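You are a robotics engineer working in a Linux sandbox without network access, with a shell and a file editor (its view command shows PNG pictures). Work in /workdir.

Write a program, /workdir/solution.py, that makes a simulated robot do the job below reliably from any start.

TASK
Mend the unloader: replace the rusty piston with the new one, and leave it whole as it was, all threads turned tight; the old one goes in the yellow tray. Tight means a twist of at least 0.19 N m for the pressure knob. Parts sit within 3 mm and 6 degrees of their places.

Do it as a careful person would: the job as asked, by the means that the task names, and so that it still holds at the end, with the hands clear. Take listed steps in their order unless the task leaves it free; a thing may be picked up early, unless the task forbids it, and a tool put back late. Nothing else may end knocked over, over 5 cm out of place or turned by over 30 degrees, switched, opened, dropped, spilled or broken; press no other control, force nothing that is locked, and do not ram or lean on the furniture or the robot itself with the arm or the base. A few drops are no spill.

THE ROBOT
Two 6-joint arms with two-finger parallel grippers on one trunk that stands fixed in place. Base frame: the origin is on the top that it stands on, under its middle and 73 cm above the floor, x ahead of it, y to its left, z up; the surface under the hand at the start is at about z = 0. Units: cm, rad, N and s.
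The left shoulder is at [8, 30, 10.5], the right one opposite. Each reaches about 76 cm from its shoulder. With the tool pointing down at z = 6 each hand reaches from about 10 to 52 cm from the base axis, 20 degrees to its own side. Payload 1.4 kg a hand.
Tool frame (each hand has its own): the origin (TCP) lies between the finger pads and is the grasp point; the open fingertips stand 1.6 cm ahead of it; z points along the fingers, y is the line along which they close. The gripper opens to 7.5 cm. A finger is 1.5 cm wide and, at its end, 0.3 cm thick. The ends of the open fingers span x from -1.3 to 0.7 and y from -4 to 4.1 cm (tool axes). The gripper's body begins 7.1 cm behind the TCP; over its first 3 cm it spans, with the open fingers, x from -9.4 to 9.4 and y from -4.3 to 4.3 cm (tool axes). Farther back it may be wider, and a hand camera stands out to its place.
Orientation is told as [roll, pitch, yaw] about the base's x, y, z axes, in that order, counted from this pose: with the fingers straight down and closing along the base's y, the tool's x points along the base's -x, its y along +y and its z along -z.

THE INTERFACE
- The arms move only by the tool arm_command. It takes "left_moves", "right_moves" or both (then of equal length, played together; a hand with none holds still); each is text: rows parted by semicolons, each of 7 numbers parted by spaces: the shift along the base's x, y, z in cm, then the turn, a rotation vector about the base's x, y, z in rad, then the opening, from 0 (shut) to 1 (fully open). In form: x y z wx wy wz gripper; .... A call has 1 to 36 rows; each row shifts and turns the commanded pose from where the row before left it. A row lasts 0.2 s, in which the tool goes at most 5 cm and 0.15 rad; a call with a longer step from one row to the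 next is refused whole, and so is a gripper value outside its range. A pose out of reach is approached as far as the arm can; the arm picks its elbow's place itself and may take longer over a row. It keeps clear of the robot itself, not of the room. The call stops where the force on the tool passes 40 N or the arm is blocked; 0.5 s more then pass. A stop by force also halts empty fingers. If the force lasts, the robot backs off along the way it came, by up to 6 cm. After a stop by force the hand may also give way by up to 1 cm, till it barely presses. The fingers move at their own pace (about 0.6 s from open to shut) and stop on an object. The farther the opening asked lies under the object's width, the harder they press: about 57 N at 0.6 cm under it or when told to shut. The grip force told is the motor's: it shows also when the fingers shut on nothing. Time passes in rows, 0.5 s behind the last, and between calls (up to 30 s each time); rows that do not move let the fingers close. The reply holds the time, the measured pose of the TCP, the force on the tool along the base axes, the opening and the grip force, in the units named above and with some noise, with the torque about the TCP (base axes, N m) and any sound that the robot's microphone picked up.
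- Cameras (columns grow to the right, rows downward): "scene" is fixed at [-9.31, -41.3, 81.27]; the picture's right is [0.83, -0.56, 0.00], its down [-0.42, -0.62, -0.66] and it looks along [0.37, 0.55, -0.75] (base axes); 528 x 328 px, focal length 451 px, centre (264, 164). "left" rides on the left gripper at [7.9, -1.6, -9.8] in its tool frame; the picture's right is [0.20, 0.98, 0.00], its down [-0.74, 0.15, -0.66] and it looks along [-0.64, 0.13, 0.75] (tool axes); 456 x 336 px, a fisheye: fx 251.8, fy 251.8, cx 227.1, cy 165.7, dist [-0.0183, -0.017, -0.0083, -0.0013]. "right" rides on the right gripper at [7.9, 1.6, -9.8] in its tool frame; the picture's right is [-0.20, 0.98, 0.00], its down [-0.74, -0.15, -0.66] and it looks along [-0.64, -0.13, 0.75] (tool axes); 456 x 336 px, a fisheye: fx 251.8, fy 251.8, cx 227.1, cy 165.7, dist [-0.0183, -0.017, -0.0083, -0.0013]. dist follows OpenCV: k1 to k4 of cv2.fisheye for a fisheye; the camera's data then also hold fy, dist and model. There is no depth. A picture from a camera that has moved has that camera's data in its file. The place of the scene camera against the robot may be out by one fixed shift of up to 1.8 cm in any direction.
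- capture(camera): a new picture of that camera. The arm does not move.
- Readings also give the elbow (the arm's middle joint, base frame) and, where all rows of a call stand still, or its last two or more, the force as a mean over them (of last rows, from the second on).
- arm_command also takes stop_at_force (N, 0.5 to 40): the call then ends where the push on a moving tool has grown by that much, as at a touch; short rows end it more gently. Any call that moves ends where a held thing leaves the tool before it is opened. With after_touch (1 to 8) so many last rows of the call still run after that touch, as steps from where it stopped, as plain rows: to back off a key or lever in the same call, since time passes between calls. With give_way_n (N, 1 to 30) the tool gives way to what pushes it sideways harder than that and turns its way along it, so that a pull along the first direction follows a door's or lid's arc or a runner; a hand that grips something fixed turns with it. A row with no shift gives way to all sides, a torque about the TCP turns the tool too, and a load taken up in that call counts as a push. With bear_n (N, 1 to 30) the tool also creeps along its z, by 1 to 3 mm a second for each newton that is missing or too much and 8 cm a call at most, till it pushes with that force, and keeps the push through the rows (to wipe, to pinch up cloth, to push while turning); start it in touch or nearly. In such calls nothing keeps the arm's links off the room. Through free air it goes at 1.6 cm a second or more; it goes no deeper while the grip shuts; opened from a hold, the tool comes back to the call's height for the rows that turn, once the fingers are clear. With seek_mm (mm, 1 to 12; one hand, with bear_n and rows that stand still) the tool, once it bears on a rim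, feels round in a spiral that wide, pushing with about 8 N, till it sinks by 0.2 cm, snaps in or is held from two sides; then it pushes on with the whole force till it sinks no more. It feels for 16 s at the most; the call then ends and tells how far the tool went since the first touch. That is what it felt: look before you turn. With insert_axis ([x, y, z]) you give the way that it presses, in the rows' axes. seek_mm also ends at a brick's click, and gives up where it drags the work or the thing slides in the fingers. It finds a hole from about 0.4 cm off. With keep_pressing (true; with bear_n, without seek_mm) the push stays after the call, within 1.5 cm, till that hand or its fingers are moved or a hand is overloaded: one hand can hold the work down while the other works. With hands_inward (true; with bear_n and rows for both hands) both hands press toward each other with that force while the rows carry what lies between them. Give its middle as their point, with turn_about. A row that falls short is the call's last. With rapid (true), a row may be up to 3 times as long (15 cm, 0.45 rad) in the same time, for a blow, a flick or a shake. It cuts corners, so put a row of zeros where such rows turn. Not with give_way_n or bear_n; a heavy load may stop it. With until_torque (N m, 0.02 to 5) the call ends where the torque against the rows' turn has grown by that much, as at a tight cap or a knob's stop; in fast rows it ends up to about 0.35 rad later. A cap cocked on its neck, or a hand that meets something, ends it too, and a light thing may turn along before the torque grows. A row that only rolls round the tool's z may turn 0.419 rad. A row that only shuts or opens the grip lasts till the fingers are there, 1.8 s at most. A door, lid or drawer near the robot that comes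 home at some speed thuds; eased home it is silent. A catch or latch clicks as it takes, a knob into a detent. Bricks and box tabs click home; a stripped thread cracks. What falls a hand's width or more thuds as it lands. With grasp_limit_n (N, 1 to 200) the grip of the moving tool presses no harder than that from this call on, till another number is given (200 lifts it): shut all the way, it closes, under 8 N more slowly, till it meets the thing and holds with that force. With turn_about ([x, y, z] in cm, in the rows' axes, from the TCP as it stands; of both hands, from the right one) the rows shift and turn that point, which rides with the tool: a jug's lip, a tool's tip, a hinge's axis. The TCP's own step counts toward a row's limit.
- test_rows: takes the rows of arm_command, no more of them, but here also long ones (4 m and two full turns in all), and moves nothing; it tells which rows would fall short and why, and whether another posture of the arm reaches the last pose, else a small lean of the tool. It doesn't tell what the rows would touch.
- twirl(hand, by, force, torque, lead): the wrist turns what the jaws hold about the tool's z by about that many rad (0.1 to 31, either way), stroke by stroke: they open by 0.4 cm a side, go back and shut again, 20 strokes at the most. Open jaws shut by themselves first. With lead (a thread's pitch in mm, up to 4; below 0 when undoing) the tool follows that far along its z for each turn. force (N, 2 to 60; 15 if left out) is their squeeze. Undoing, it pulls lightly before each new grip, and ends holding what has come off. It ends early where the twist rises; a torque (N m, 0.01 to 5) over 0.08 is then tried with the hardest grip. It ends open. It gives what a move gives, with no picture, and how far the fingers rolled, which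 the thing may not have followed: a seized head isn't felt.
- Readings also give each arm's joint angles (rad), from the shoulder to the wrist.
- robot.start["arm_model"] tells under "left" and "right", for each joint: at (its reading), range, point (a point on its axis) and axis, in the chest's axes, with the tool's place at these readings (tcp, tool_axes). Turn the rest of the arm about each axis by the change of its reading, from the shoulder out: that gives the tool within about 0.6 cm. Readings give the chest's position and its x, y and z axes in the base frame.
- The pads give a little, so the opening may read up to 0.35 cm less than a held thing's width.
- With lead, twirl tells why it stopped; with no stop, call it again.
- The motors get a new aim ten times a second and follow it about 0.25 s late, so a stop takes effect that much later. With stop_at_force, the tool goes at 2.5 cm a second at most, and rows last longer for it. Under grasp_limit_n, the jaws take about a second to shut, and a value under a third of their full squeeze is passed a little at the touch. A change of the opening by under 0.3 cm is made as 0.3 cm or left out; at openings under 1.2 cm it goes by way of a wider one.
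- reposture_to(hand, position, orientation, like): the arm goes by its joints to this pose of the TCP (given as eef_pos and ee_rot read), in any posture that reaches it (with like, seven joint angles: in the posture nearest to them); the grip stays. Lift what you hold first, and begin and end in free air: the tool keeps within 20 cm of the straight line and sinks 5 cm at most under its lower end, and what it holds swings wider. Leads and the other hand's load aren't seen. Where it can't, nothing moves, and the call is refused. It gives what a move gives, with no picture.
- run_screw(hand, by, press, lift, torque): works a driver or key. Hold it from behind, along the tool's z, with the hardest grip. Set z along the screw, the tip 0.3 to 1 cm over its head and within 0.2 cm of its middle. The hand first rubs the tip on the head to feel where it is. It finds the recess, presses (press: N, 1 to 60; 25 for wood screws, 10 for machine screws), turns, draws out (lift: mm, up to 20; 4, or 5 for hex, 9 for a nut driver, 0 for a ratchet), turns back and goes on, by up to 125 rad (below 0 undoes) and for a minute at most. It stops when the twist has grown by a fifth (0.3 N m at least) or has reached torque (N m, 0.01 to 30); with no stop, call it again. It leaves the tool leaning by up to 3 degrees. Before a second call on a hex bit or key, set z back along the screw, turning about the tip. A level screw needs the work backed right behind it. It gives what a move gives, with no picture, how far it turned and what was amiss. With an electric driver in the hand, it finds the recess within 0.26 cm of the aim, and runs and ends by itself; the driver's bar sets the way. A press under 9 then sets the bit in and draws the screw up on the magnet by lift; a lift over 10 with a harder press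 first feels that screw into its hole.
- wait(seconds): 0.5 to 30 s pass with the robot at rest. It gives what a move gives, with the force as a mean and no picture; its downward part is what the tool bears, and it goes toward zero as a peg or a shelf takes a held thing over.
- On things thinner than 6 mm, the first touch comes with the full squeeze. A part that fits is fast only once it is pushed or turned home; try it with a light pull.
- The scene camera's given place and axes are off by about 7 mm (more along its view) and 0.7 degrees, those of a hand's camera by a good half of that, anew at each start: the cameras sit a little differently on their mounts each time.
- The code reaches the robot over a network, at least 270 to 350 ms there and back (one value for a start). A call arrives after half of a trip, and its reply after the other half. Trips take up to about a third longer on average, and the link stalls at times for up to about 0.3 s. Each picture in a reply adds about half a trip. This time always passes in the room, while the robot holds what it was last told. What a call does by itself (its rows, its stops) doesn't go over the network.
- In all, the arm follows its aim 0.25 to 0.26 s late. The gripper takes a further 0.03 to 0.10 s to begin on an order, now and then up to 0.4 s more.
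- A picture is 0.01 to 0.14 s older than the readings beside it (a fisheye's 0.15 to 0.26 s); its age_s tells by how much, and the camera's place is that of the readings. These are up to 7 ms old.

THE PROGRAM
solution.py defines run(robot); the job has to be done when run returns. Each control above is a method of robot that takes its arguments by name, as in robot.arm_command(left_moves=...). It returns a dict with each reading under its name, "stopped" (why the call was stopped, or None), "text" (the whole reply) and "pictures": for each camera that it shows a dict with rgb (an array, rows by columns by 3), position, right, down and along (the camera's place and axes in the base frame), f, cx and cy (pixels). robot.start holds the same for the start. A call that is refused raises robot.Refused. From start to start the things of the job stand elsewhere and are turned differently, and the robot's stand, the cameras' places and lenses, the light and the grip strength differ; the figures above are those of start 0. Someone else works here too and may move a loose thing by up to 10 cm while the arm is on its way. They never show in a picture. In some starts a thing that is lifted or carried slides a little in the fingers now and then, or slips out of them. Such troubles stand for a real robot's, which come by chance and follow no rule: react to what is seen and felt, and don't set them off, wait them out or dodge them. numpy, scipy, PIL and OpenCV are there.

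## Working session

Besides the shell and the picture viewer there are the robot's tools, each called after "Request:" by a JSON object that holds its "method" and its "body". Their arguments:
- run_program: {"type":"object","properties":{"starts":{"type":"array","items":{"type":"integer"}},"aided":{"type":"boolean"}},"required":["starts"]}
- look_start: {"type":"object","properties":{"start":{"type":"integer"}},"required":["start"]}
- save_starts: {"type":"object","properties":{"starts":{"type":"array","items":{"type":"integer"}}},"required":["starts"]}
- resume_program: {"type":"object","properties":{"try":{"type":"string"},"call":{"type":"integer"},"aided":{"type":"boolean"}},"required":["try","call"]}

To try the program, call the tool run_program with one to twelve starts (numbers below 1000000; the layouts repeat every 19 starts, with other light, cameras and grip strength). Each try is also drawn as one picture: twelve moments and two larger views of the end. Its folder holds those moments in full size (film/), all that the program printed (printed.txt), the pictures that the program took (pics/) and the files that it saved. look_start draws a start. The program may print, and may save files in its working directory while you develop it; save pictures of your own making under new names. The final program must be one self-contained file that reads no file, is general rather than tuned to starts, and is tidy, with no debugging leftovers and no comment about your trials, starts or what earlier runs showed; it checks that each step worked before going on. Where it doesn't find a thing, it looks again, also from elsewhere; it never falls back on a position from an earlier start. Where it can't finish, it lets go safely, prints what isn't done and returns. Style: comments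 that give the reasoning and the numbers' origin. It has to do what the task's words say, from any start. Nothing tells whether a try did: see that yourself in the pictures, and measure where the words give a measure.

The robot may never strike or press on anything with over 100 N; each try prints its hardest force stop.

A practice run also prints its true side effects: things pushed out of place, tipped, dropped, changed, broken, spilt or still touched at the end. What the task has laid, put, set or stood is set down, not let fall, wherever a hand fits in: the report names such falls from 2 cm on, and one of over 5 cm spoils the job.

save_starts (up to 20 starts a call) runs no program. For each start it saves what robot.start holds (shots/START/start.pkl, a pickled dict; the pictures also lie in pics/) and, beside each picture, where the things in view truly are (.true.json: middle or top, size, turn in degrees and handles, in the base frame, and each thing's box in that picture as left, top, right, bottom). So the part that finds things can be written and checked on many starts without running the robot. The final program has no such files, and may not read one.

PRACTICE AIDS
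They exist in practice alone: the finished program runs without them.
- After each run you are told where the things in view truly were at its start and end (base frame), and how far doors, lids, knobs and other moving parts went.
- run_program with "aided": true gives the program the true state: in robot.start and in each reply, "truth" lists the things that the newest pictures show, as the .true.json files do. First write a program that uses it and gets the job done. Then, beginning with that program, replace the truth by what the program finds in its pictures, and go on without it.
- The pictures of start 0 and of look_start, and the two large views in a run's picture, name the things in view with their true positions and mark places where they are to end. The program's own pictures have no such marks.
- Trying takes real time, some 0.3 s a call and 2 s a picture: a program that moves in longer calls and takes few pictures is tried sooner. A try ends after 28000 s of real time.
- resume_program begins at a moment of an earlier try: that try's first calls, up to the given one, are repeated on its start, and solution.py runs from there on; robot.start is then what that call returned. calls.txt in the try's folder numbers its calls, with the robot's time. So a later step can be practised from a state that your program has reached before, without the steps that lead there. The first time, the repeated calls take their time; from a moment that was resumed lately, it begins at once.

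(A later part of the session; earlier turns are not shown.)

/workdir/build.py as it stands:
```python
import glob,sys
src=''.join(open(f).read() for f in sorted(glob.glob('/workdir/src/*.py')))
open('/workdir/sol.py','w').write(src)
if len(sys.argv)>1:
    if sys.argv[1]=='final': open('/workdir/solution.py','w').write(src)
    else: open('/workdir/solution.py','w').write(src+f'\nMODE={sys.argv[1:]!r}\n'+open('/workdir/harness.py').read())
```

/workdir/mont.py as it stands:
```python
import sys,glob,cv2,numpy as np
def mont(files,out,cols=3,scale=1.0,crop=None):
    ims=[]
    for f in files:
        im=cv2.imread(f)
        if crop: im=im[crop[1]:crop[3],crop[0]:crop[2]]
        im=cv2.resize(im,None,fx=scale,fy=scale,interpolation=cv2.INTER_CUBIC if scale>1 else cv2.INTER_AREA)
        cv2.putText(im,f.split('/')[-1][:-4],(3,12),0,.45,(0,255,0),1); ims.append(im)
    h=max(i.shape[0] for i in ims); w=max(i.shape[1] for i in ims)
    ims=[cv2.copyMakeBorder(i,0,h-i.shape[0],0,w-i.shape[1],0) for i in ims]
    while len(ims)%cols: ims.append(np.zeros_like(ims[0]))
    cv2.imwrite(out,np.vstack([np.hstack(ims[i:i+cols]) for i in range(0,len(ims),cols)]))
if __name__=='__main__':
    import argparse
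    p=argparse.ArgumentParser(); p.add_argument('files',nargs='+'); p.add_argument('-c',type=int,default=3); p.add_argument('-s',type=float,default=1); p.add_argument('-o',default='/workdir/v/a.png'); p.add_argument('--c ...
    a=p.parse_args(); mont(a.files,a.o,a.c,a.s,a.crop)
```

Request:
{"method": "run_program", "body": {"starts": [331,332,333,334,335,336,337,338,339,340,341,342]}}

```text
start 331: the program ran to its end; ended at 563 s after 361 calls; force stops 0; side effects: none; picture: runs/052_start331/film.png
truly, at the start (base frame, cm): new piston middle [37.0, -9.5, 2.2], turned 72.0 degrees; pressure knob middle [29.5, -3.0, 7.4], turned -90.0 degrees; scrap top [20.1, -16.1, 0.4], turned -68.0 degrees; green spray tip middle [37.3, 26.5, 2.1], turned -90.0 degrees; red spray tip middle [32.9, 26.5, 2.1], turned -90.0 degrees; nozzle cone middle [30.5, -33.0, 3.4], turned -90.0 degrees; black spray tip middle [28.5, 26.5, 2.1], turned -90.0 degrees; rotor middle [33.5, -41.0, 1.9], turned -90.0 degrees; white spray tip middle [24.1, 26.5, 2.1], turned -90.0 degrees; control panel middle [32.0, 46.5, 2.3], turned -90.0 degrees; gauze filter middle [24.5, -41.0, 1.3], turned -90.0 degrees; leaflet middle [57.9, 46.5, 13.3], turned -90.0 degrees; nozzle inlet body middle [30.5, -52.0, 2.2], turned -90.0 degrees; yellow tray middle [20.1, -16.1, 1.1], turned -68.0 degrees; pressure gauge middle [18.3, 42.0, 1.4], turned -65.0 degrees; leaflet middle [57.9, -52.0, 13.3], turned -90.0 degrees
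truly, at the end (base frame, cm): new piston middle [29.5, -3.0, 5.2], turned 88.0 degrees; pressure knob middle [29.5, -3.0, 7.4], turned 66.0 degrees; rusty piston middle [20.0, -16.5, 2.6], turned -94.0 degrees; scrap top [20.1, -16.1, 0.4], turned -68.0 degrees; nozzle cone middle [30.5, -33.0, 3.4], turned -90.0 degrees; gauze filter middle [24.5, -41.0, 1.3], turned -90.0 degrees; rotor middle [33.5, -41.0, 1.9], turned -90.0 degrees; control panel middle [32.0, 46.5, 2.3], turned -90.0 degrees; yellow tray middle [20.1, -16.1, 1.1], turned -68.0 degrees; nozzle inlet body middle [30.5, -52.0, 2.2], turned -90.0 degrees; leaflet middle [57.9, 46.5, 13.3], turned -90.0 degrees; leaflet middle [57.9, -52.0, 13.3], turned -90.0 degrees; leaflet middle [51.1, -3.2, 13.3], turned -87.0 degrees
The knob holds 0.62 N m after 4.01 turns.
Done: the new piston is in the valve and the rusty one in the tray.

start 332: the program ran to its end; ended at 623 s after 372 calls; force stops 0; side effects: none; picture: runs/052_start332/film.png
truly, at the start (base frame, cm): new piston middle [30.1, 21.5, 2.2], turned -157.0 degrees; pressure knob middle [29.5, 7.0, 7.4], turned -90.0 degrees; scrap top [19.4, -1.7, 0.4], turned -155.0 degrees; rotor middle [33.5, -31.0, 1.9], turned -90.0 degrees; black spray tip middle [28.5, 36.5, 2.1], turned -90.0 degrees; red spray tip middle [32.9, 36.5, 2.1], turned -90.0 degrees; white spray tip middle [24.1, 36.5, 2.1], turned -90.0 degrees; green spray tip middle [37.3, 36.5, 2.1], turned -90.0 degrees; nozzle cone middle [30.5, -23.0, 3.4], turned -90.0 degrees; yellow spray tip middle [19.7, 36.5, 2.1], turned -90.0 degrees; nozzle inlet body middle [30.5, -42.0, 2.2], turned -90.0 degrees; gauze filter middle [24.5,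 -31.0, 1.3], turned -90.0 degrees; leaflet middle [57.9, -42.0, 13.3], turned -90.0 degrees; hour meter middle [18.5, 44.0, 1.3], turned -102.0 degrees; pressure gauge middle [18.3, 52.0, 1.4], turned -65.0 degrees; control panel middle [32.0, 56.5, 2.3], turned -90.0 degrees
truly, at the end (base frame, cm): pressure knob middle [29.5, 7.0, 7.4], turned -33.0 degrees; rusty piston middle [19.4, -1.6, 2.6], turned -122.0 degrees; scrap top [19.4, -1.7, 0.4], turned -155.0 degrees; yellow spray tip middle [19.7, 36.5, 2.1], turned -90.0 degrees; white spray tip middle [24.1, 36.5, 2.1], turned -90.0 degrees; gauze filter middle [24.5, -31.0, 1.3], turned -90.0 degrees; black spray tip middle [28.5, 36.5, 2.1], turned -90.0 degrees; red spray tip middle [32.9, 36.5, 2.1], turned -90.0 degrees; hour meter middle [18.5, 44.0, 1.3], turned -102.0 degrees; nozzle cone middle [30.5, -23.0, 3.4], turned -90.0 degrees; rotor middle [33.5, -31.0, 1.9], turned -90.0 degrees; nozzle inlet body middle [30.5, -42.0, 2.2], turned -90.0 degrees; green spray tip middle [37.3, 36.5, 2.1], turned -90.0 degrees; pressure gauge middle [18.3, 52.0, 1.4], turned -65.0 degrees; control panel middle [32.0, 56.5, 2.3], turned -90.0 degrees; soap knob middle [18.8, 58.9, 0.9], turned -130.0 degrees
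The knob is not where it was.
The knob holds 0.64 N m after 4.00 turns.
Done: the new piston is in the valve and the rusty one in the tray.

start 333: the program ran to its end; ended at 600 s after 384 calls; force stops 0; side effects: none; picture: runs/052_start333/film.png
truly, at the start (base frame, cm): new piston middle [40.1, -10.4, 2.2], turned 129.0 degrees; pressure knob middle [34.5, 2.0, 7.4], turned -90.0 degrees; scrap top [20.7, 13.9, 0.4], turned 5.0 degrees; red spray tip middle [37.9, 31.5, 2.1], turned -90.0 degrees; green spray tip middle [42.3, 31.5, 2.1], turned -90.0 degrees; nozzle cone middle [35.5, -28.0, 3.4], turned -90.0 degrees; black spray tip middle [33.5, 31.5, 2.1], turned -90.0 degrees; rotor middle [38.5, -36.0, 1.9], turned -90.0 degrees; white spray tip middle [29.1, 31.5, 2.1], turned -90.0 degrees; gauze filter middle [29.5, -36.0, 1.3], turned -90.0 degrees; yellow spray tip middle [24.7, 31.5, 2.1], turned -90.0 degrees; nozzle inlet body middle [35.5, -47.0, 2.2], turned -90.0 degrees; hour meter middle [23.5, 39.0, 1.3], turned -102.0 degrees; control panel middle [37.0, 51.5, 2.3], turned -90.0 degrees; pressure gauge middle [23.3, 47.0, 1.4], turned -65.0 degrees; yellow tray middle [20.7, 13.9, 1.1], turned 5.0 degrees
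truly, at the end (base frame, cm): pressure knob middle [34.5, 2.0, 7.4], turned 53.0 degrees; rusty piston middle [20.8, 14.3, 2.6], turned -66.0 degrees; scrap top [20.7, 13.9, 0.4], turned 5.0 degrees; yellow spray tip middle [24.7, 31.5, 2.1], turned -90.0 degrees; white spray tip middle [29.1, 31.5, 2.1], turned -90.0 degrees; hour meter middle [23.5, 39.0, 1.3], turned -102.0 degrees; gauze filter middle [29.5, -36.0, 1.3], turned -90.0 degrees; black spray tip middle [33.5, 31.5, 2.1], turned -90.0 degrees; nozzle cone middle [35.5, -28.0, 3.4], turned -90.0 degrees; pressure gauge middle [23.3, 47.0, 1.4], turned -65.0 degrees; red spray tip middle [37.9, 31.5, 2.1], turned -90.0 degrees; rotor middle [38.5, -36.0, 1.9], turned -90.0 degrees; yellow tray middle [20.7, 13.9, 1.1], turned 5.0 degrees; nozzle inlet body middle [35.5, -47.0, 2.2], turned -90.0 degrees; green spray tip middle [42.3, 31.5, 2.1], turned -90.0 degrees; soap knob middle [23.8, 53.9, 0.9], turned -130.0 degrees
The knob holds 0.73 N m after 4.00 turns.
Done: the new piston is in the valve and the rusty one in the tray.

start 334: the program ran to its end; ended at 585 s after 353 calls; force stops 0; side effects: none; picture: runs/052_start334/film.png
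truly, at the start (base frame, cm): new piston middle [10.4, 17.2, 2.2], turned -50.0 degrees; pressure knob middle [24.5, 12.0, 7.4], turned -90.0 degrees; scrap top [20.9, -4.9, 0.4], turned -92.0 degrees; leaflet middle [52.9, -37.0, 13.3], turned -90.0 degrees; rotor middle [28.5, -26.0, 1.9], turned -90.0 degrees; green spray tip middle [32.3, 41.5, 2.1], turned -90.0 degrees; red spray tip middle [27.9, 41.5, 2.1], turned -90.0 degrees; nozzle inlet body middle [25.5, -37.0, 2.2], turned -90.0 degrees; nozzle cone middle [25.5, -18.0, 3.4], turned -90.0 degrees; leaflet middle [48.7, 11.0, 13.3], turned -98.0 degrees; black spray tip middle [23.5, 41.5, 2.1], turned -90.0 degrees; white spray tip middle [19.1, 41.5, 2.1], turned -90.0 degrees; yellow tray middle [20.9, -4.9, 1.1], turned -92.0 degrees; hour meter middle [13.5, 49.0, 1.3], turned -102.0 degrees; leaflet middle [52.9, 61.5, 13.3], turned -90.0 degrees; control panel middle [27.0, 61.5, 2.3], turned -90.0 degrees
truly, at the end (base frame, cm): pressure knob middle [24.5, 12.0, 7.4], turned 118.0 degrees; rusty piston middle [21.1, -5.3, 2.6], turned -78.0 degrees; scrap top [20.9, -4.9, 0.4], turned -92.0 degrees; nozzle inlet body middle [25.5, -37.0, 2.2], turned -90.0 degrees; black spray tip middle [23.5, 41.5, 2.1], turned -90.0 degrees; white spray tip middle [19.1, 41.5, 2.1], turned -90.0 degrees; gauze filter middle [19.5, -26.0, 1.3], turned -90.0 degrees; red spray tip middle [27.9, 41.5, 2.1], turned -90.0 degrees; yellow spray tip middle [14.7, 41.5, 2.1], turned -90.0 degrees; rotor middle [28.5, -26.0, 1.9], turned -90.0 degrees; nozzle cone middle [25.5, -18.0, 3.4], turned -90.0 degrees; hour meter middle [13.5, 49.0, 1.3], turned -102.0 degrees; pressure gauge middle [13.3, 57.0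, 1.4], turned -65.0 degrees; control panel middle [27.0, 61.5, 2.3], turned -90.0 degrees; yellow tray middle [20.9, -4.9, 1.1], turned -92.0 degrees; leaflet middle [52.9, -37.0, 13.3], turned -90.0 degrees
The knob has slipped out of the fingers.
The knob holds 0.84 N m after 4.00 turns.
Done: the new piston is in the valve and the rusty one in the tray.

start 335: the program ran to its end; ended at 582 s after 352 calls; force stops 0; side effects: none; picture: runs/052_start335/film.png
truly, at the start (base frame, cm): new piston middle [29.2, 4.3, 2.2], turned 32.0 degrees; pressure knob middle [34.5, 2.0, 7.4], turned -90.0 degrees; scrap top [26.9, -11.2, 0.4], turned -87.0 degrees; red spray tip middle [37.9, 31.5, 2.1], turned -90.0 degrees; green spray tip middle [42.3, 31.5, 2.1], turned -90.0 degrees; nozzle cone middle [35.5, -28.0, 3.4], turned -90.0 degrees; black spray tip middle [33.5, 31.5, 2.1], turned -90.0 degrees; rotor middle [38.5, -36.0, 1.9], turned -90.0 degrees; white spray tip middle [29.1, 31.5, 2.1], turned -90.0 degrees; gauze filter middle [29.5, -36.0, 1.3], turned -90.0 degrees; yellow spray tip middle [24.7, 31.5, 2.1], turned -90.0 degrees; nozzle inlet body middle [35.5, -47.0, 2.2], turned -90.0 degrees; hour meter middle [23.5, 39.0, 1.3], turned -102.0 degrees; control panel middle [37.0, 51.5, 2.3], turned -90.0 degrees; yellow tray middle [26.9, -11.2, 1.1], turned -87.0 degrees; pressure gauge middle [23.3, 47.0, 1.4], turned -65.0 degrees
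truly, at the end (base frame, cm): pressure knob middle [34.5, 2.0, 7.4], turned 37.0 degrees; rusty piston middle [27.1, -11.5, 2.6], turned -160.0 degrees; scrap top [26.9, -11.2, 0.4], turned -87.0 degrees; yellow spray tip middle [24.7, 31.5, 2.1], turned -90.0 degrees; hour meter middle [23.5, 39.0, 1.3], turned -102.0 degrees; white spray tip middle [29.1, 31.5, 2.1], turned -90.0 degrees; gauze filter middle [29.5, -36.0, 1.3], turned -90.0 degrees; black spray tip middle [33.5, 31.5, 2.1], turned -90.0 degrees; nozzle cone middle [35.5, -28.0, 3.4], turned -90.0 degrees; red spray tip middle [37.9, 31.5, 2.1], turned -90.0 degrees; rotor middle [38.5, -36.0, 1.9], turned -90.0 degrees; nozzle inlet body middle [35.5, -47.0, 2.2], turned -90.0 degrees; green spray tip middle [42.3, 31.5, 2.1], turned -90.0 degrees; yellow tray middle [26.9, -11.2, 1.1], turned -87.0 degrees; control panel middle [37.0, 51.5, 2.3], turned -90.0 degrees; leaflet middle [62.9, -47.0, 13.3], turned -90.0 degrees
The knob holds 0.91 N m after 3.99 turns.
Done: the new piston is in the valve and the rusty one in the tray.

start 336: the program ran to its end; ended at 553 s after 356 calls; force stops 0; side effects: none; picture: runs/052_start336/film.png
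truly, at the start (base frame, cm): new piston middle [25.6, 7.2, 2.2], turned 10.0 degrees; pressure knob middle [29.5, -3.0, 7.4], turned -90.0 degrees; scrap top [26.5, -16.8, 0.4], turned -89.0 degrees; green spray tip middle [37.3, 26.5, 2.1], turned -90.0 degrees; red spray tip middle [32.9, 26.5, 2.1], turned -90.0 degrees; nozzle cone middle [30.5, -33.0, 3.4], turned -90.0 degrees; black spray tip middle [28.5, 26.5, 2.1], turned -90.0 degrees; rotor middle [33.5, -41.0, 1.9], turned -90.0 degrees; white spray tip middle [24.1, 26.5, 2.1], turned -90.0 degrees; control panel middle [32.0, 46.5, 2.3], turned -90.0 degrees; yellow tray middle [26.5, -16.8, 1.1], turned -89.0 degrees; gauze filter middle [24.5, -41.0, 1.3], turned -90.0 degrees; hour meter middle [18.5, 34.0, 1.3], turned -102.0 degrees; leaflet middle [57.9, 46.5, 13.3], turned -90.0 degrees; nozzle inlet body middle [30.5, -52.0, 2.2], turned -90.0 degrees; pressure gauge middle [18.3, 42.0, 1.4], turned -65.0 degrees
truly, at the end (base frame, cm): new piston middle [29.5, -3.0, 5.2], turned -2.0 degrees; pressure knob middle [29.5, -3.0, 7.4], turned 72.0 degrees; rusty piston middle [26.3, -16.5, 2.6], turned -104.0 degrees; scrap top [26.5, -16.8, 0.4], turned -89.0 degrees; nozzle cone middle [30.5, -33.0, 3.4], turned -90.0 degrees; gauze filter middle [24.5, -41.0, 1.3], turned -90.0 degrees; rotor middle [33.5, -41.0, 1.9], turned -90.0 degrees; yellow tray middle [26.5, -16.8, 1.1], turned -89.0 degrees; nozzle inlet body middle [30.5, -52.0, 2.2], turned -90.0 degrees; leaflet middle [57.9, 46.5, 13.3], turned -90.0 degrees; leaflet middle [57.9, -52.0, 13.3], turned -90.0 degrees
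The knob holds 0.62 N m after 4.00 turns.
Done: the new piston is in the valve and the rusty one in the tray.

start 337: the program ran to its end; ended at 591 s after 360 calls; force stops 0; side effects: none; picture: runs/052_start337/film.png
truly, at the start (base frame, cm): new piston middle [29.7, 26.5, 2.2], turned -135.0 degrees; pressure knob middle [34.5, 12.0, 7.4], turned -90.0 degrees; scrap top [35.1, -5.6, 0.4], turned -123.0 degrees; rotor middle [38.5, -26.0, 1.9], turned -90.0 degrees; nozzle inlet body middle [35.5, -37.0, 2.2], turned -90.0 degrees; red spray tip middle [37.9, 41.5, 2.1], turned -90.0 degrees; green spray tip middle [42.3, 41.5, 2.1], turned -90.0 degrees; nozzle cone middle [35.5, -18.0, 3.4], turned -90.0 degrees; gauze filter middle [29.5, -26.0, 1.3], turned -90.0 degrees; black spray tip middle [33.5, 41.5, 2.1], turned -90.0 degrees; white spray tip middle [29.1, 41.5, 2.1], turned -90.0 degrees; yellow spray tip middle [24.7, 41.5, 2.1], turned -90.0 degrees; leaflet middle [62.9, -37.0, 13.3], turned -90.0 degrees; leaflet middle [57.8, 9.6, 13.3], turned -98.0 degrees; yellow tray middle [35.1, -5.6, 1.1], turned -123.0 degrees; hour meter middle [23.5, 49.0, 1.3], turned -102.0 degrees
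truly, at the end (base frame, cm): pressure knob middle [34.5, 12.0, 7.4], turned -170.0 degrees; rusty piston middle [35.6, -5.8, 2.6], turned -56.0 degrees; scrap top [35.1, -5.6, 0.4], turned -123.0 degrees; yellow spray tip middle [24.7, 41.5, 2.1], turned -90.0 degrees; white spray tip middle [29.1, 41.5, 2.1], turned -90.0 degrees; gauze filter middle [29.5, -26.0, 1.3], turned -90.0 degrees; black spray tip middle [33.5, 41.5, 2.1], turned -90.0 degrees; nozzle inlet body middle [35.5, -37.0, 2.2], turned -90.0 degrees; hour meter middle [23.5, 49.0, 1.3], turned -102.0 degrees; red spray tip middle [37.9, 41.5, 2.1], turned -90.0 degrees; nozzle cone middle [35.5, -18.0, 3.4], turned -90.0 degrees; green spray tip middle [42.3, 41.5, 2.1], turned -90.0 degrees; pressure gauge middle [23.3, 57.0, 1.4], turned -65.0 degrees; yellow tray middle [35.1, -5.6, 1.1], turned -123.0 degrees; soap knob middle [23.8, 63.9, 0.9], turned -130.0 degrees; control panel middle [37.0, 61.5, 2.3], turned -90.0 degrees
The knob holds 0.78 N m after 4.00 turns.
Done: the new piston is in the valve and the rusty one in the tray.

start 338: the program ran to its end; ended at 737 s after 415 calls; force stops 0; side effects: none; picture: runs/052_start338/film.png
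truly, at the start (base frame, cm): new piston middle [16.4, 16.7, 2.2], turned 120.0 degrees; pressure knob middle [24.5, -3.0, 7.4], turned -90.0 degrees; scrap top [23.7, -20.6, 0.4], turned -68.0 degrees; green spray tip middle [32.3, 26.5, 2.1], turned -90.0 degrees; red spray tip middle [27.9, 26.5, 2.1], turned -90.0 degrees; nozzle cone middle [25.5, -33.0, 3.4], turned -90.0 degrees; black spray tip middle [23.5, 26.5, 2.1], turned -90.0 degrees; rotor middle [28.5, -41.0, 1.9], turned -90.0 degrees; leaflet middle [52.9, 46.5, 13.3], turned -90.0 degrees; yellow tray middle [23.7, -20.6, 1.1], turned -68.0 degrees; control panel middle [27.0, 46.5, 2.3], turned -90.0 degrees; leaflet middle [50.5, -7.3, 13.3], turned -91.0 degrees; gauze filter middle [19.5, -41.0, 1.3], turned -90.0 degrees; leaflet middle [52.9, -52.0, 13.3], turned -90.0 degrees; nozzle inlet body middle [25.5, -52.0, 2.2], turned -90.0 degrees; hour meter middle [13.5, 34.0, 1.3], turned -102.0 degrees
truly, at the end (base frame, cm): new piston middle [24.5, -3.0, 5.2], turned 99.0 degrees; pressure knob middle [24.5, -3.0, 7.4], turned 176.0 degrees; rusty piston middle [23.9, -20.7, 2.6], turned -74.0 degrees; scrap top [23.7, -20.6, 0.4], turned -68.0 degrees; nozzle cone middle [25.5, -33.0, 3.4], turned -90.0 degrees; black spray tip middle [23.5, 26.5, 2.1], turned -90.0 degrees; red spray tip middle [27.9, 26.5, 2.1], turned -90.0 degrees; gauze filter middle [19.5, -41.0, 1.3], turned -90.0 degrees; hour meter middle [13.5, 34.0, 1.3], turned -102.0 degrees; rotor middle [28.5, -41.0, 1.9], turned -90.0 degrees; green spray tip middle [32.3, 26.5, 2.1], turned -90.0 degrees; yellow tray middle [23.7, -20.6, 1.1], turned -68.0 degrees; control panel middle [27.0, 46.5, 2.3], turned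 -90.0 degrees; nozzle inlet body middle [25.5, -52.0, 2.2], turned -90.0 degrees; leaflet middle [52.9, 46.5, 13.3], turned -90.0 degrees; leaflet middle [52.9, -52.0, 13.3], turned -90.0 degrees
Planning anew: the right hand has no clear way to [ 8.5 -3.3  9.1].
The knob is not where it was.
The knob is not where it was.
The knob holds 0.95 N m after 4.01 turns.
Done: the new piston is in the valve and the rusty one in the tray.

start 339: the program ran to its end; ended at 586 s after 357 calls; force stops 0; side effects: none; picture: runs/052_start339/film.png
truly, at the start (base frame, cm): new piston middle [22.2, 11.9, 2.2], turned -51.0 degrees; pressure knob middle [29.5, -3.0, 7.4], turned -90.0 degrees; scrap top [18.5, -10.3, 0.4], turned -78.0 degrees; green spray tip middle [37.3, 26.5, 2.1], turned -90.0 degrees; red spray tip middle [32.9, 26.5, 2.1], turned -90.0 degrees; nozzle cone middle [30.5, -33.0, 3.4], turned -90.0 degrees; black spray tip middle [28.5, 26.5, 2.1], turned -90.0 degrees; rotor middle [33.5, -41.0, 1.9], turned -90.0 degrees; white spray tip middle [24.1, 26.5, 2.1], turned -90.0 degrees; control panel middle [32.0, 46.5, 2.3], turned -90.0 degrees; gauze filter middle [24.5, -41.0, 1.3], turned -90.0 degrees; yellow spray tip middle [19.7, 26.5, 2.1], turned -90.0 degrees; leaflet middle [57.9, 46.5, 13.3], turned -90.0 degrees; nozzle inlet body middle [30.5, -52.0, 2.2], turned -90.0 degrees; pressure gauge middle [18.3, 42.0, 1.4], turned -65.0 degrees; leaflet middle [57.9, -52.0, 13.3], turned -90.0 degrees
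truly, at the end (base frame, cm): new piston middle [29.5, -3.0, 5.2], turned -70.0 degrees; pressure knob middle [29.5, -3.0, 7.4], turned 69.0 degrees; rusty piston middle [18.4, -10.6, 2.6], turned -81.0 degrees; scrap top [18.5, -10.3, 0.4], turned -78.0 degrees; yellow spray tip middle [19.7, 26.5, 2.1], turned -90.0 degrees; white spray tip middle [24.1, 26.5, 2.1], turned -90.0 degrees; nozzle cone middle [30.5, -33.0, 3.4], turned -90.0 degrees; gauze filter middle [24.5, -41.0, 1.3], turned -90.0 degrees; rotor middle [33.5, -41.0, 1.9], turned -90.0 degrees; control panel middle [32.0, 46.5, 2.3], turned -90.0 degrees; nozzle inlet body middle [30.5, -52.0, 2.2], turned -90.0 degrees; yellow tray middle [18.5, -10.3, 1.1], turned -78.0 degrees; leaflet middle [57.9, 46.5, 13.3], turned -90.0 degrees; leaflet middle [57.9, -52.0, 13.3], turned -90.0 degrees; leaflet middle [51.1, -2.8, 13.3], turned -92.0 degrees
The knob holds 0.73 N m after 4.01 turns.
Done: the new piston is in the valve and the rusty one in the tray.

start 340: the program ran to its end; ended at 575 s after 350 calls; force stops 0; side effects: none; picture: runs/052_start340/film.png
truly, at the start (base frame, cm): new piston middle [25.0, -9.2, 2.2], turned 63.0 degrees; pressure knob middle [29.5, -3.0, 7.4], turned -90.0 degrees; scrap top [32.8, 14.8, 0.4], turned -148.0 degrees; green spray tip middle [37.3, 26.5, 2.1], turned -90.0 degrees; red spray tip middle [32.9, 26.5, 2.1], turned -90.0 degrees; nozzle cone middle [30.5, -33.0, 3.4], turned -90.0 degrees; black spray tip middle [28.5, 26.5, 2.1], turned -90.0 degrees; rotor middle [33.5, -41.0, 1.9], turned -90.0 degrees; white spray tip middle [24.1, 26.5, 2.1], turned -90.0 degrees; yellow tray middle [32.8, 14.8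, 1.1], turned -148.0 degrees; control panel middle [32.0, 46.5, 2.3], turned -90.0 degrees; gauze filter middle [24.5, -41.0, 1.3], turned -90.0 degrees; yellow spray tip middle [19.7, 26.5, 2.1], turned -90.0 degrees; hour meter middle [18.5, 34.0, 1.3], turned -102.0 degrees; leaflet middle [57.9, 46.5, 13.3], turned -90.0 degrees; nozzle inlet body middle [30.5, -52.0, 2.2], turned -90.0 degrees
truly, at the end (base frame, cm): new piston middle [29.5, -3.0, 5.2], turned 64.0 degrees; pressure knob middle [29.5, -3.0, 7.4], turned 100.0 degrees; scrap top [32.8, 14.8, 0.4], turned -148.0 degrees; hour meter middle [18.5, 34.0, 1.3], turned -102.0 degrees; yellow spray tip middle [19.7, 26.5, 2.1], turned -90.0 degrees; white spray tip middle [24.1, 26.5, 2.1], turned -90.0 degrees; nozzle cone middle [30.5, -33.0, 3.4], turned -90.0 degrees; gauze filter middle [24.5, -41.0, 1.3], turned -90.0 degrees; rotor middle [33.5, -41.0, 1.9], turned -90.0 degrees; control panel middle [32.0, 46.5, 2.3], turned -90.0 degrees; nozzle inlet body middle [30.5, -52.0, 2.2], turned -90.0 degrees; yellow tray middle [32.8, 14.8, 1.1], turned -148.0 degrees; leaflet middle [57.9, 46.5, 13.3], turned -90.0 degrees; leaflet middle [57.9, -52.0, 13.3], turned -90.0 degrees
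The knob holds 0.81 N m after 4.01 turns.
Done: the new piston is in the valve and the rusty one in the tray.

start 341: the program ran to its end; ended at 591 s after 360 calls; force stops 0; side effects: none; picture: runs/052_start341/film.png
truly, at the start (base frame, cm): new piston middle [32.8, -9.6, 2.2], turned 102.0 degrees; pressure knob middle [34.5, 2.0, 7.4], turned -90.0 degrees; scrap top [22.3, -2.6, 0.4], turned -93.0 degrees; red spray tip middle [37.9, 31.5, 2.1], turned -90.0 degrees; green spray tip middle [42.3, 31.5, 2.1], turned -90.0 degrees; nozzle cone middle [35.5, -28.0, 3.4], turned -90.0 degrees; black spray tip middle [33.5, 31.5, 2.1], turned -90.0 degrees; rotor middle [38.5, -36.0, 1.9], turned -90.0 degrees; white spray tip middle [29.1, 31.5, 2.1], turned -90.0 degrees; gauze filter middle [29.5, -36.0, 1.3], turned -90.0 degrees; yellow spray tip middle [24.7, 31.5, 2.1], turned -90.0 degrees; nozzle inlet body middle [35.5, -47.0, 2.2], turned -90.0 degrees; hour meter middle [23.5, 39.0, 1.3], turned -102.0 degrees; control panel middle [37.0, 51.5, 2.3], turned -90.0 degrees; pressure gauge middle [23.3, 47.0, 1.4], turned -65.0 degrees; leaflet middle [57.6, 6.9, 13.3], turned -94.0 degrees
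truly, at the end (base frame, cm): pressure knob middle [34.5, 2.0, 7.4], turned 58.0 degrees; rusty piston middle [22.3, -2.8, 2.6], turned 156.0 degrees; scrap top [22.3, -2.6, 0.4], turned -93.0 degrees; yellow spray tip middle [24.7, 31.5, 2.1], turned -90.0 degrees; white spray tip middle [29.1, 31.5, 2.1], turned -90.0 degrees; hour meter middle [23.5, 39.0, 1.3], turned -102.0 degrees; gauze filter middle [29.5, -36.0, 1.3], turned -90.0 degrees; black spray tip middle [33.5, 31.5, 2.1], turned -90.0 degrees; nozzle cone middle [35.5, -28.0, 3.4], turned -90.0 degrees; pressure gauge middle [23.3, 47.0, 1.4], turned -65.0 degrees; red spray tip middle [37.9, 31.5, 2.1], turned -90.0 degrees; rotor middle [38.5, -36.0, 1.9], turned -90.0 degrees; nozzle inlet body middle [35.5, -47.0, 2.2], turned -90.0 degrees; green spray tip middle [42.3, 31.5, 2.1], turned -90.0 degrees; soap knob middle [23.8, 53.9, 0.9], turned -130.0 degrees; control panel middle [37.0, 51.5, 2.3], turned -90.0 degrees
The knob holds 0.96 N m after 4.00 turns.
Done: the new piston is in the valve and the rusty one in the tray.

start 342: the program ran to its end; ended at 591 s after 364 calls; force stops 0; side effects: none; picture: runs/052_start342/film.png
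truly, at the start (base frame, cm): new piston middle [38.5, 5.2, 2.2], turned -63.0 degrees; pressure knob middle [29.5, 2.0, 7.4], turned -90.0 degrees; scrap top [16.3, -1.6, 0.4], turned 167.0 degrees; green spray tip middle [37.3, 31.5, 2.1], turned -90.0 degrees; red spray tip middle [32.9, 31.5, 2.1], turned -90.0 degrees; nozzle cone middle [30.5, -28.0, 3.4], turned -90.0 degrees; rotor middle [33.5, -36.0, 1.9], turned -90.0 degrees; black spray tip middle [28.5, 31.5, 2.1], turned -90.0 degrees; white spray tip middle [24.1, 31.5, 2.1], turned -90.0 degrees; gauze filter middle [24.5, -36.0, 1.3], turned -90.0 degrees; yellow spray tip middle [19.7, 31.5, 2.1], turned -90.0 degrees; nozzle inlet body middle [30.5, -47.0, 2.2], turned -90.0 degrees; control panel middle [32.0, 51.5, 2.3], turned -90.0 degrees; leaflet middle [57.9, -47.0, 13.3], turned -90.0 degrees; hour meter middle [18.5, 39.0, 1.3], turned -102.0 degrees; leaflet middle [57.9, 51.5, 13.3], turned -90.0 degrees
truly, at the end (base frame, cm): pressure knob middle [29.5, 2.0, 7.4], turned 107.0 degrees; rusty piston middle [16.3, -1.5, 2.6], turned -112.0 degrees; scrap top [16.3, -1.6, 0.4], turned 167.0 degrees; yellow spray tip middle [19.7, 31.5, 2.1], turned -90.0 degrees; white spray tip middle [24.1, 31.5, 2.1], turned -90.0 degrees; gauze filter middle [24.5, -36.0, 1.3], turned -90.0 degrees; black spray tip middle [28.5, 31.5, 2.1], turned -90.0 degrees; hour meter middle [18.5, 39.0, 1.3], turned -102.0 degrees; nozzle cone middle [30.5, -28.0, 3.4], turned -90.0 degrees; red spray tip middle [32.9, 31.5, 2.1], turned -90.0 degrees; rotor middle [33.5, -36.0, 1.9], turned -90.0 degrees; pressure gauge middle [18.3, 47.0, 1.4], turned -65.0 degrees; green spray tip middle [37.3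, 31.5, 2.1], turned -90.0 degrees; nozzle inlet body middle [30.5, -47.0, 2.2], turned -90.0 degrees; control panel middle [32.0, 51.5, 2.3], turned -90.0 degrees; soap knob middle [18.8, 53.9, 0.9], turned -130.0 degrees
The knob holds 0.62 N m after 4.00 turns.
Done: the new piston is in the valve and the rusty one in the tray.
```

```bash
cd /workdir; ls runs/052_start340/pics/*.png | xargs -n1 basename | tr '\n' ' '; echo; ls runs/052_start338/pics/*.png | xargs -n1 basename | tr '\n' ' '
```

```text
000_left.png 000_right.png 000_scene.png 001_scene.png 004_scene.png 008_right.png 011_right.png 015_right.png 019_right.png 023_right.png 026_right.png 032_left.png 035_left.png 039_left.png 043_left.png 047_left.png 050_left.png 055_right.png 104_right.png 112_right.png 121_right.png 125_right.png 128_right.png 131_right.png 140_right.png 150_right.png 153_right.png 157_right.png 161_right.png 169_right.png 179_right.png 182_right.png 186_right.png 189_right.png 192_right.png 201_right.png 204_right.png 207_right.png 210_right.png 213_right.png 216_right.png 218_right.png 219_right.png 236_right.png 239_right.png 241_right.png 245_right.png 249_right.png 253_right.png 255_right.png 257_right.png 273_right.png 276_right.png 278_right.png 281_right.png 287_right.png 290_right.png 292_right.png 294_right.png 307_right.png 310_right.png 312_right.png 315_right.png 321_right.png 323_right.png 325_right.png 328_right.png 392_right.png 
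000_left.png 000_right.png 000_scene.png 001_scene.png 004_scene.png 008_right.png 011_right.png 015_right.png 019_right.png 023_right.png 026_right.png 032_left.png 035_left.png 039_left.png 043_left.png 047_left.png 050_left.png 054_right.png 105_right.png 114_right.png 123_right.png 126_right.png 128_right.png 136_right.png 144_right.png 154_right.png 158_right.png 160_right.png 163_right.png 172_right.png 181_right.png 185_right.png 187_right.png 191_right.png 194_right.png 204_right.png 207_right.png 210_right.png 214_right.png 218_right.png 221_right.png 224_right.png 225_right.png 241_right.png 244_right.png 246_right.png 249_right.png 252_right.png 256_right.png 258_right.png 260_right.png 276_right.png 279_right.png 281_right.png 283_right.png 287_right.png 291_right.png 293_right.png 294_right.png 304_right.png 308_right.png 312_right.png 317_right.png 320_right.png 324_right.png 327_right.png 332_right.png 335_right.png 338_right.png 342_right.png 344_right.png 347_right.png 352_right.png 361_right.png 369_right.png 378_right.png 381_right.png 383_right.png 387_right.png 392_right.png 394_right.png 396_right.png 398_right.png 460_right.png 
```

View /workdir/runs/052_start340/film.png

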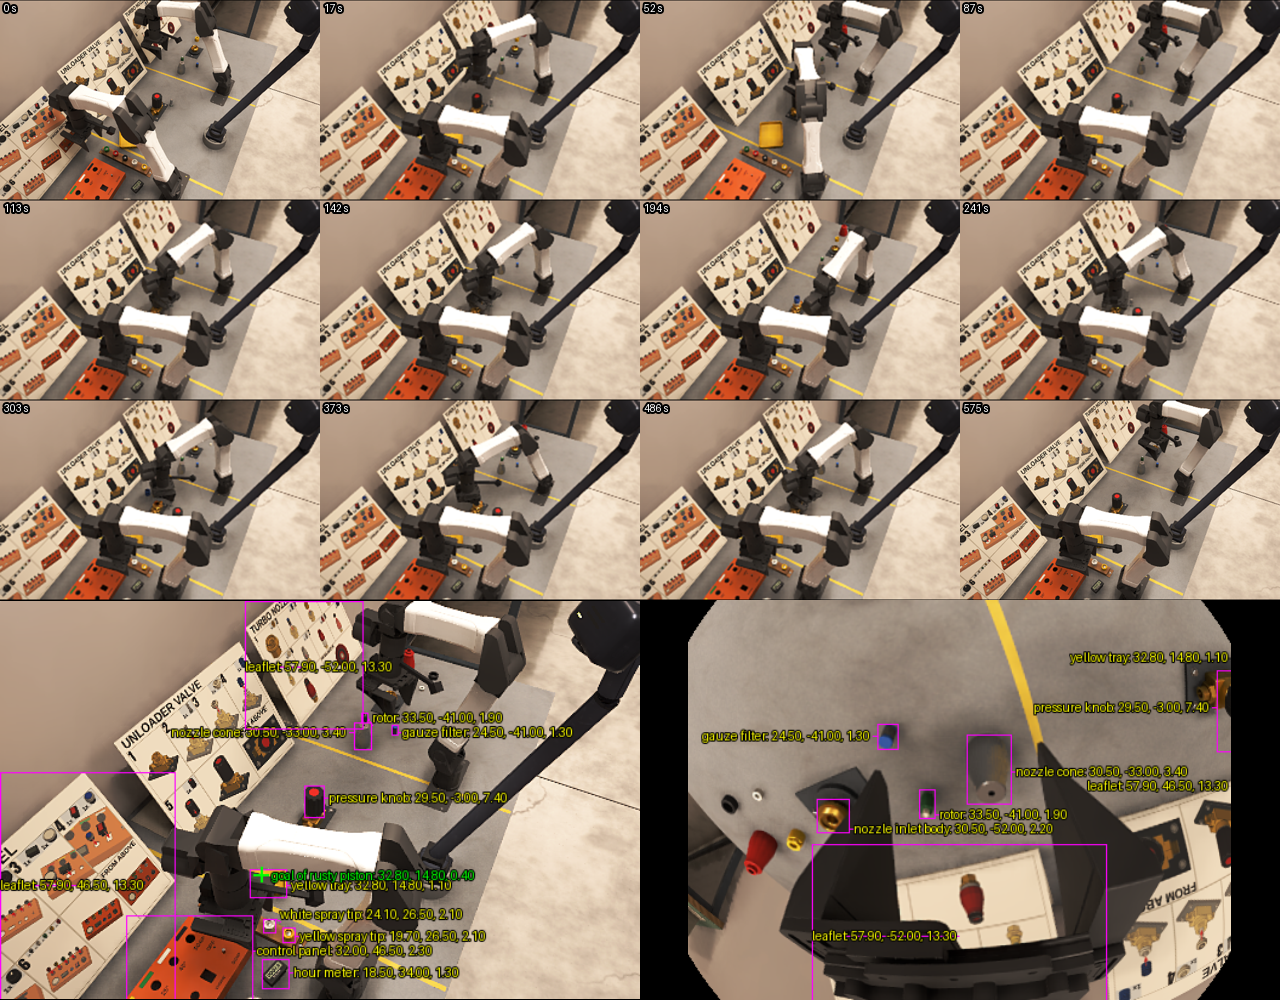

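View /workdir/runs/052_start338/film.png

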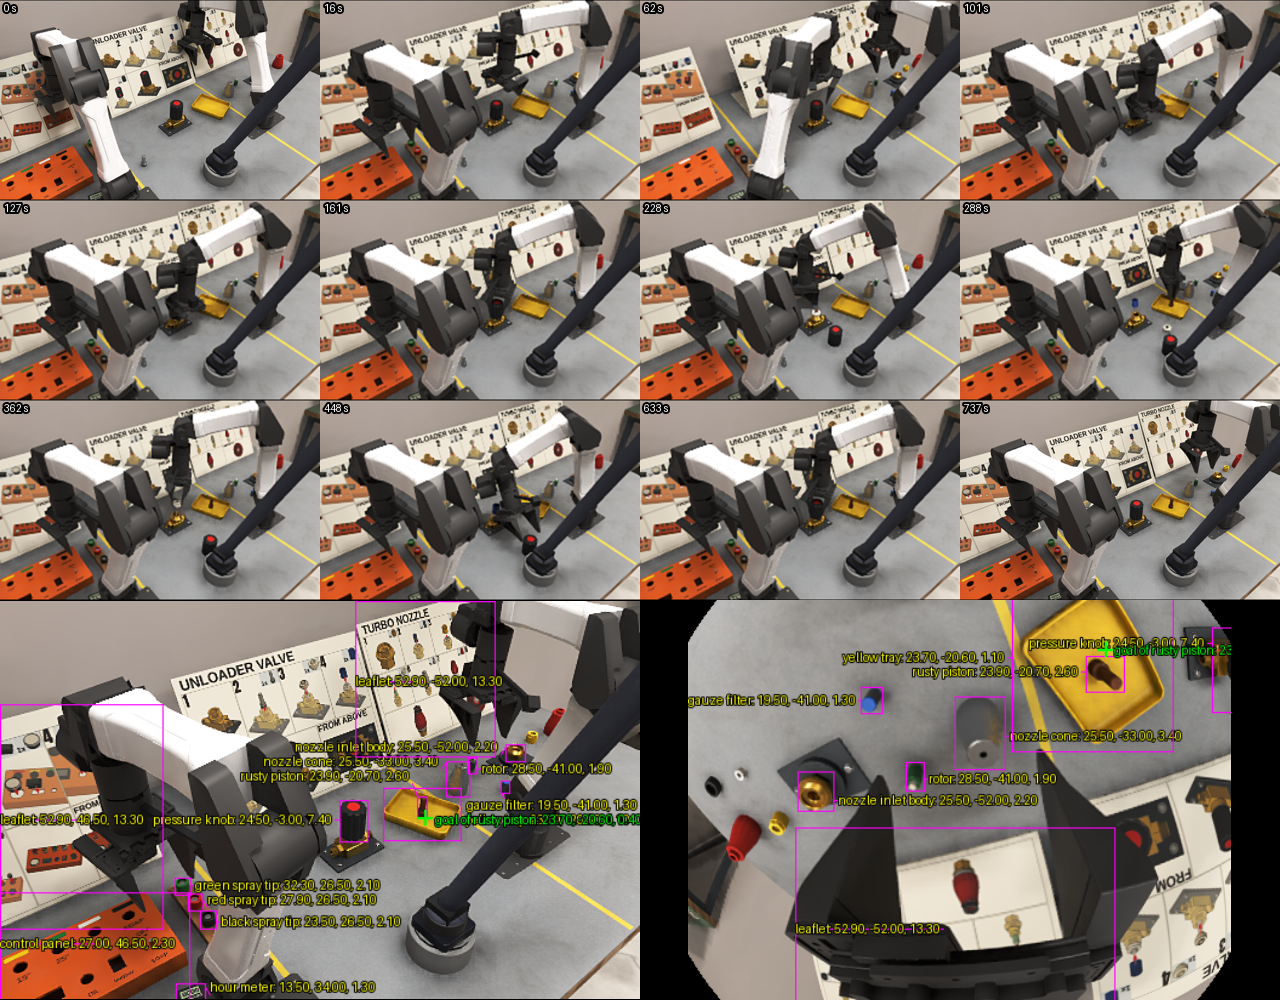

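```bash
cd /workdir && P=runs/052_start340/pics; Q=runs/052_start338/pics; python mont.py $P/{192,201,325,392}_right.png $Q/{123,126,136,154,158,160,163,172,181,185,187,191}_right.png -c 4 -s 0.75; python mont.py $Q/{304,308,312,317,320,324,327,332,335,338,342,344,347,352,361,369,378,381,383,387}_right.png -c 5 -s 0.62 -o v/b.png
```

```text
(no output)
```

View /workdir/v/a.png

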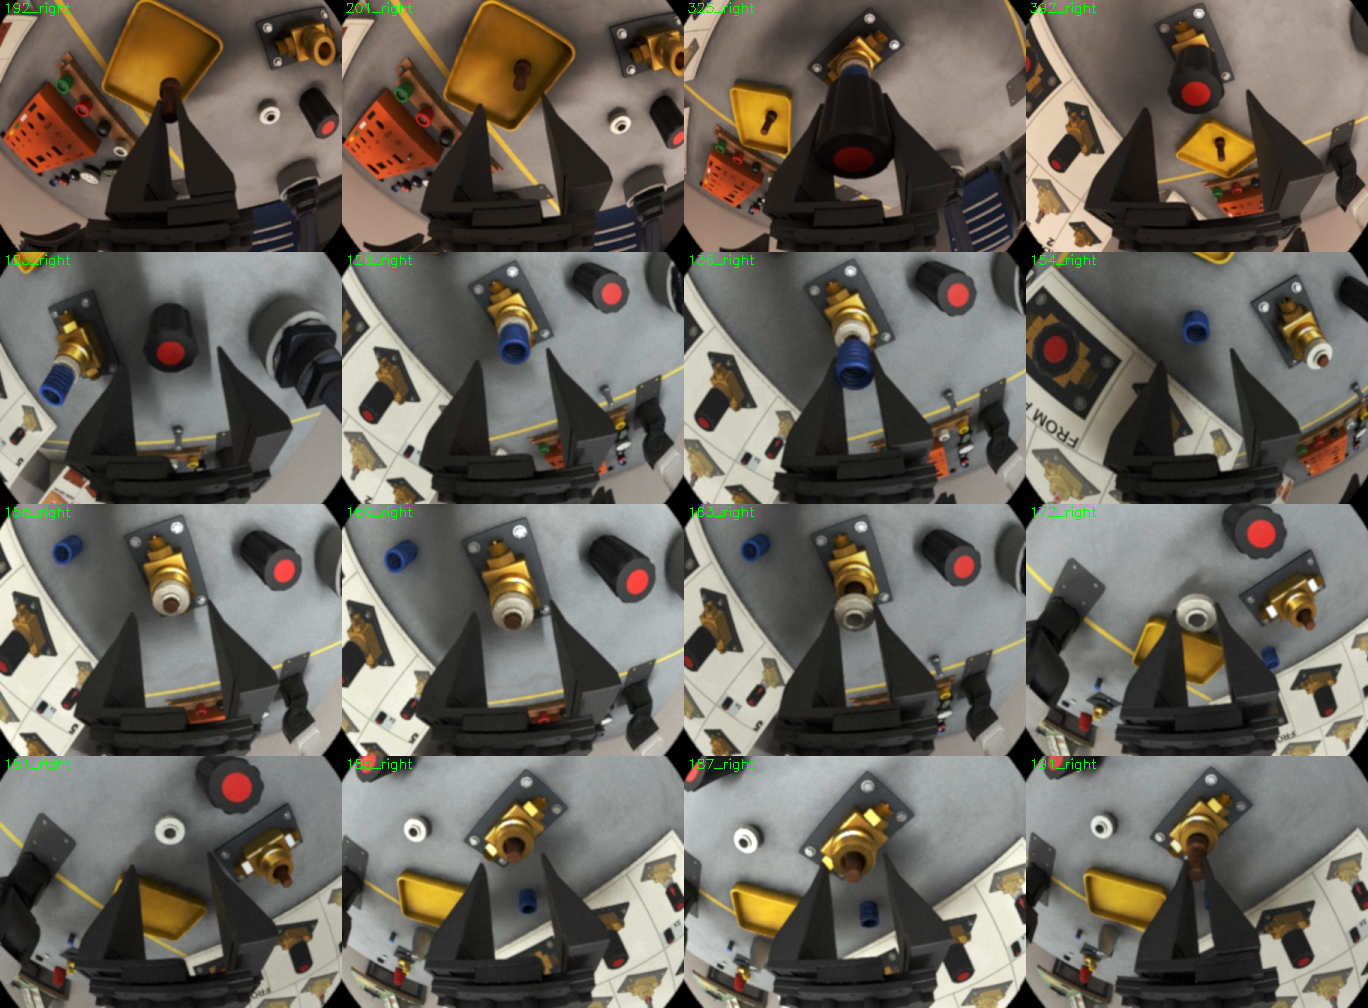

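View /workdir/v/b.png

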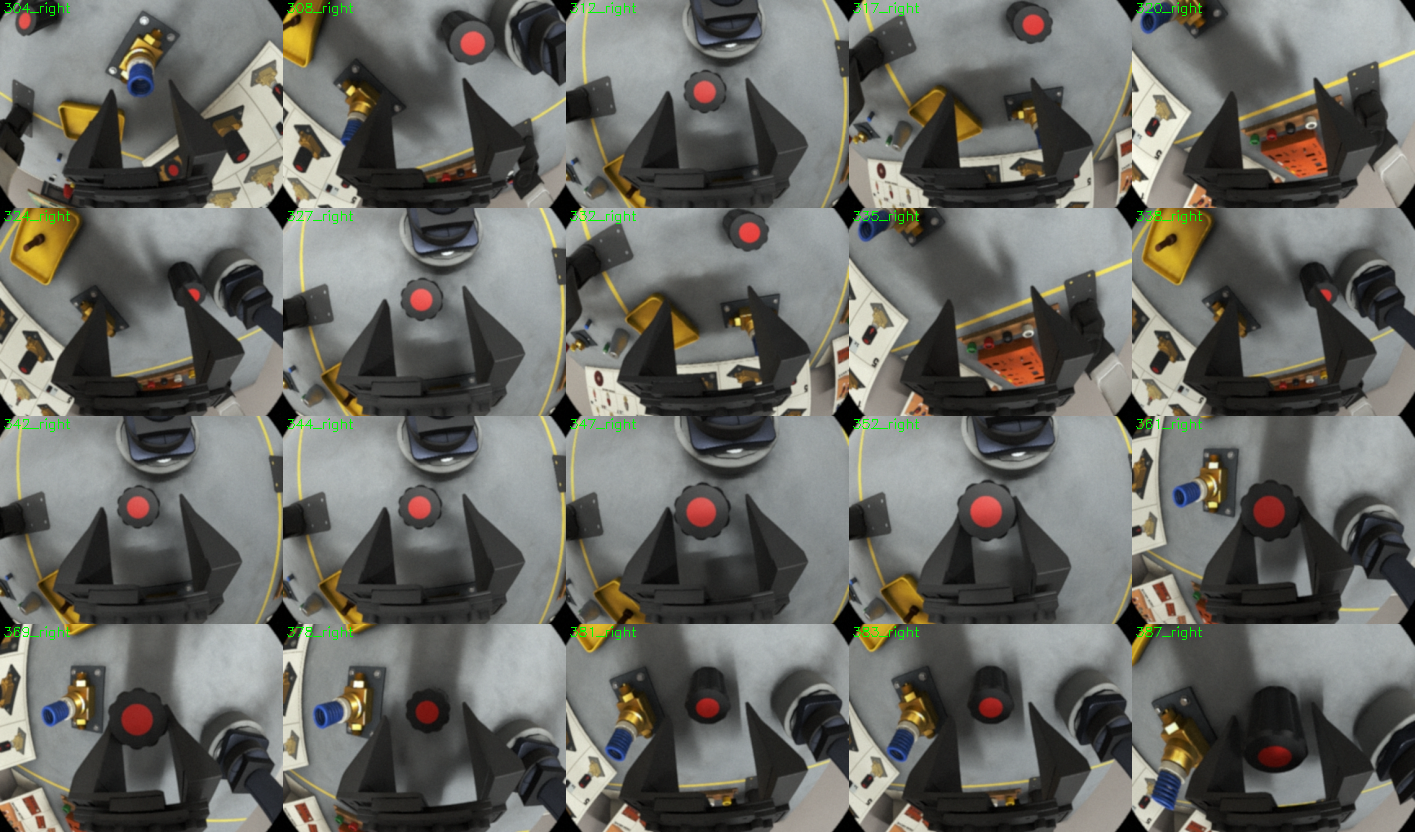

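```bash
cd /workdir && python build.py dev; cat st.py; cat pv.py | head -30
```

```text
"""state(run,n): the program's state at a logged view"""
from pv import *
import pickle,re
class R_: pass
def state(run,n):
    s=LL(run)[n]; D=pickle.load(open(s.run+'/log.pkl','rb')); r=R_(); r.start=D['log'][0][2]
    arms=[Arm(r,'left'),Arm(r,'right')]; arms[0].other,arms[1].other=arms[1],arms[0]
    last=[o for nm,kw,o in D['log'][:n+1] if nm=='arm_command'][-1]
    for a in arms:
        l=[l for l in open(s.run+'/out.txt') if l.startswith('  CAL '+a.side)][-1]
        dq,sh,mo=(np.array(x.split(),float) for x in re.findall(r'\[([^\]]*)\]',l)); a.offsets=np.radians(dq); a.shift=sh
        a.take_readings(last); a.aim=a.read; a.grip=a.opening; a.mount=(a.told_mount[0]+mo,a.told_mount[1])
        vs=[v for v in D['views'] if v['side']==a.side and v['n']<=n and v['n']>55]
        if vs:
            o=[o for nm,kw,o in D['log'][:vs[-1]['n']+1] if nm=='arm_command'][-1]; b=copy(a); b.take_readings(o)
            if abs(dq[0])>0 and length(b.tool()[0]-vs[-1]['tool'][0])>.3: a.offsets[0]=0
            b.offsets=a.offsets; a.shift=a.shift+vs[-1]['tool'][0]-b.tool()[0]
    return s,arms
Arm.permits=lambda s,p: True
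"""pv.py run:n ... -> montage of logged views"""
from ds import *
import sys,functools
@functools.cache
def LL(r): return {s.n:s for s in load(glob.glob(f'runs/*{r}')[-1] if '/' not in r else r)}
if __name__=='__main__':
    ims=[]
    for a in sys.argv[1:]:
        r,n=a.split(':'); s=LL(r)[int(n)]; im=np.ascontiguousarray(s.pic['rgb'][:,20:436]).astype(np.uint8); cv2.putText(im,a,(2,12),0,.45,(0,255,0),1); ims.append(im)
    show(ims,3)
```

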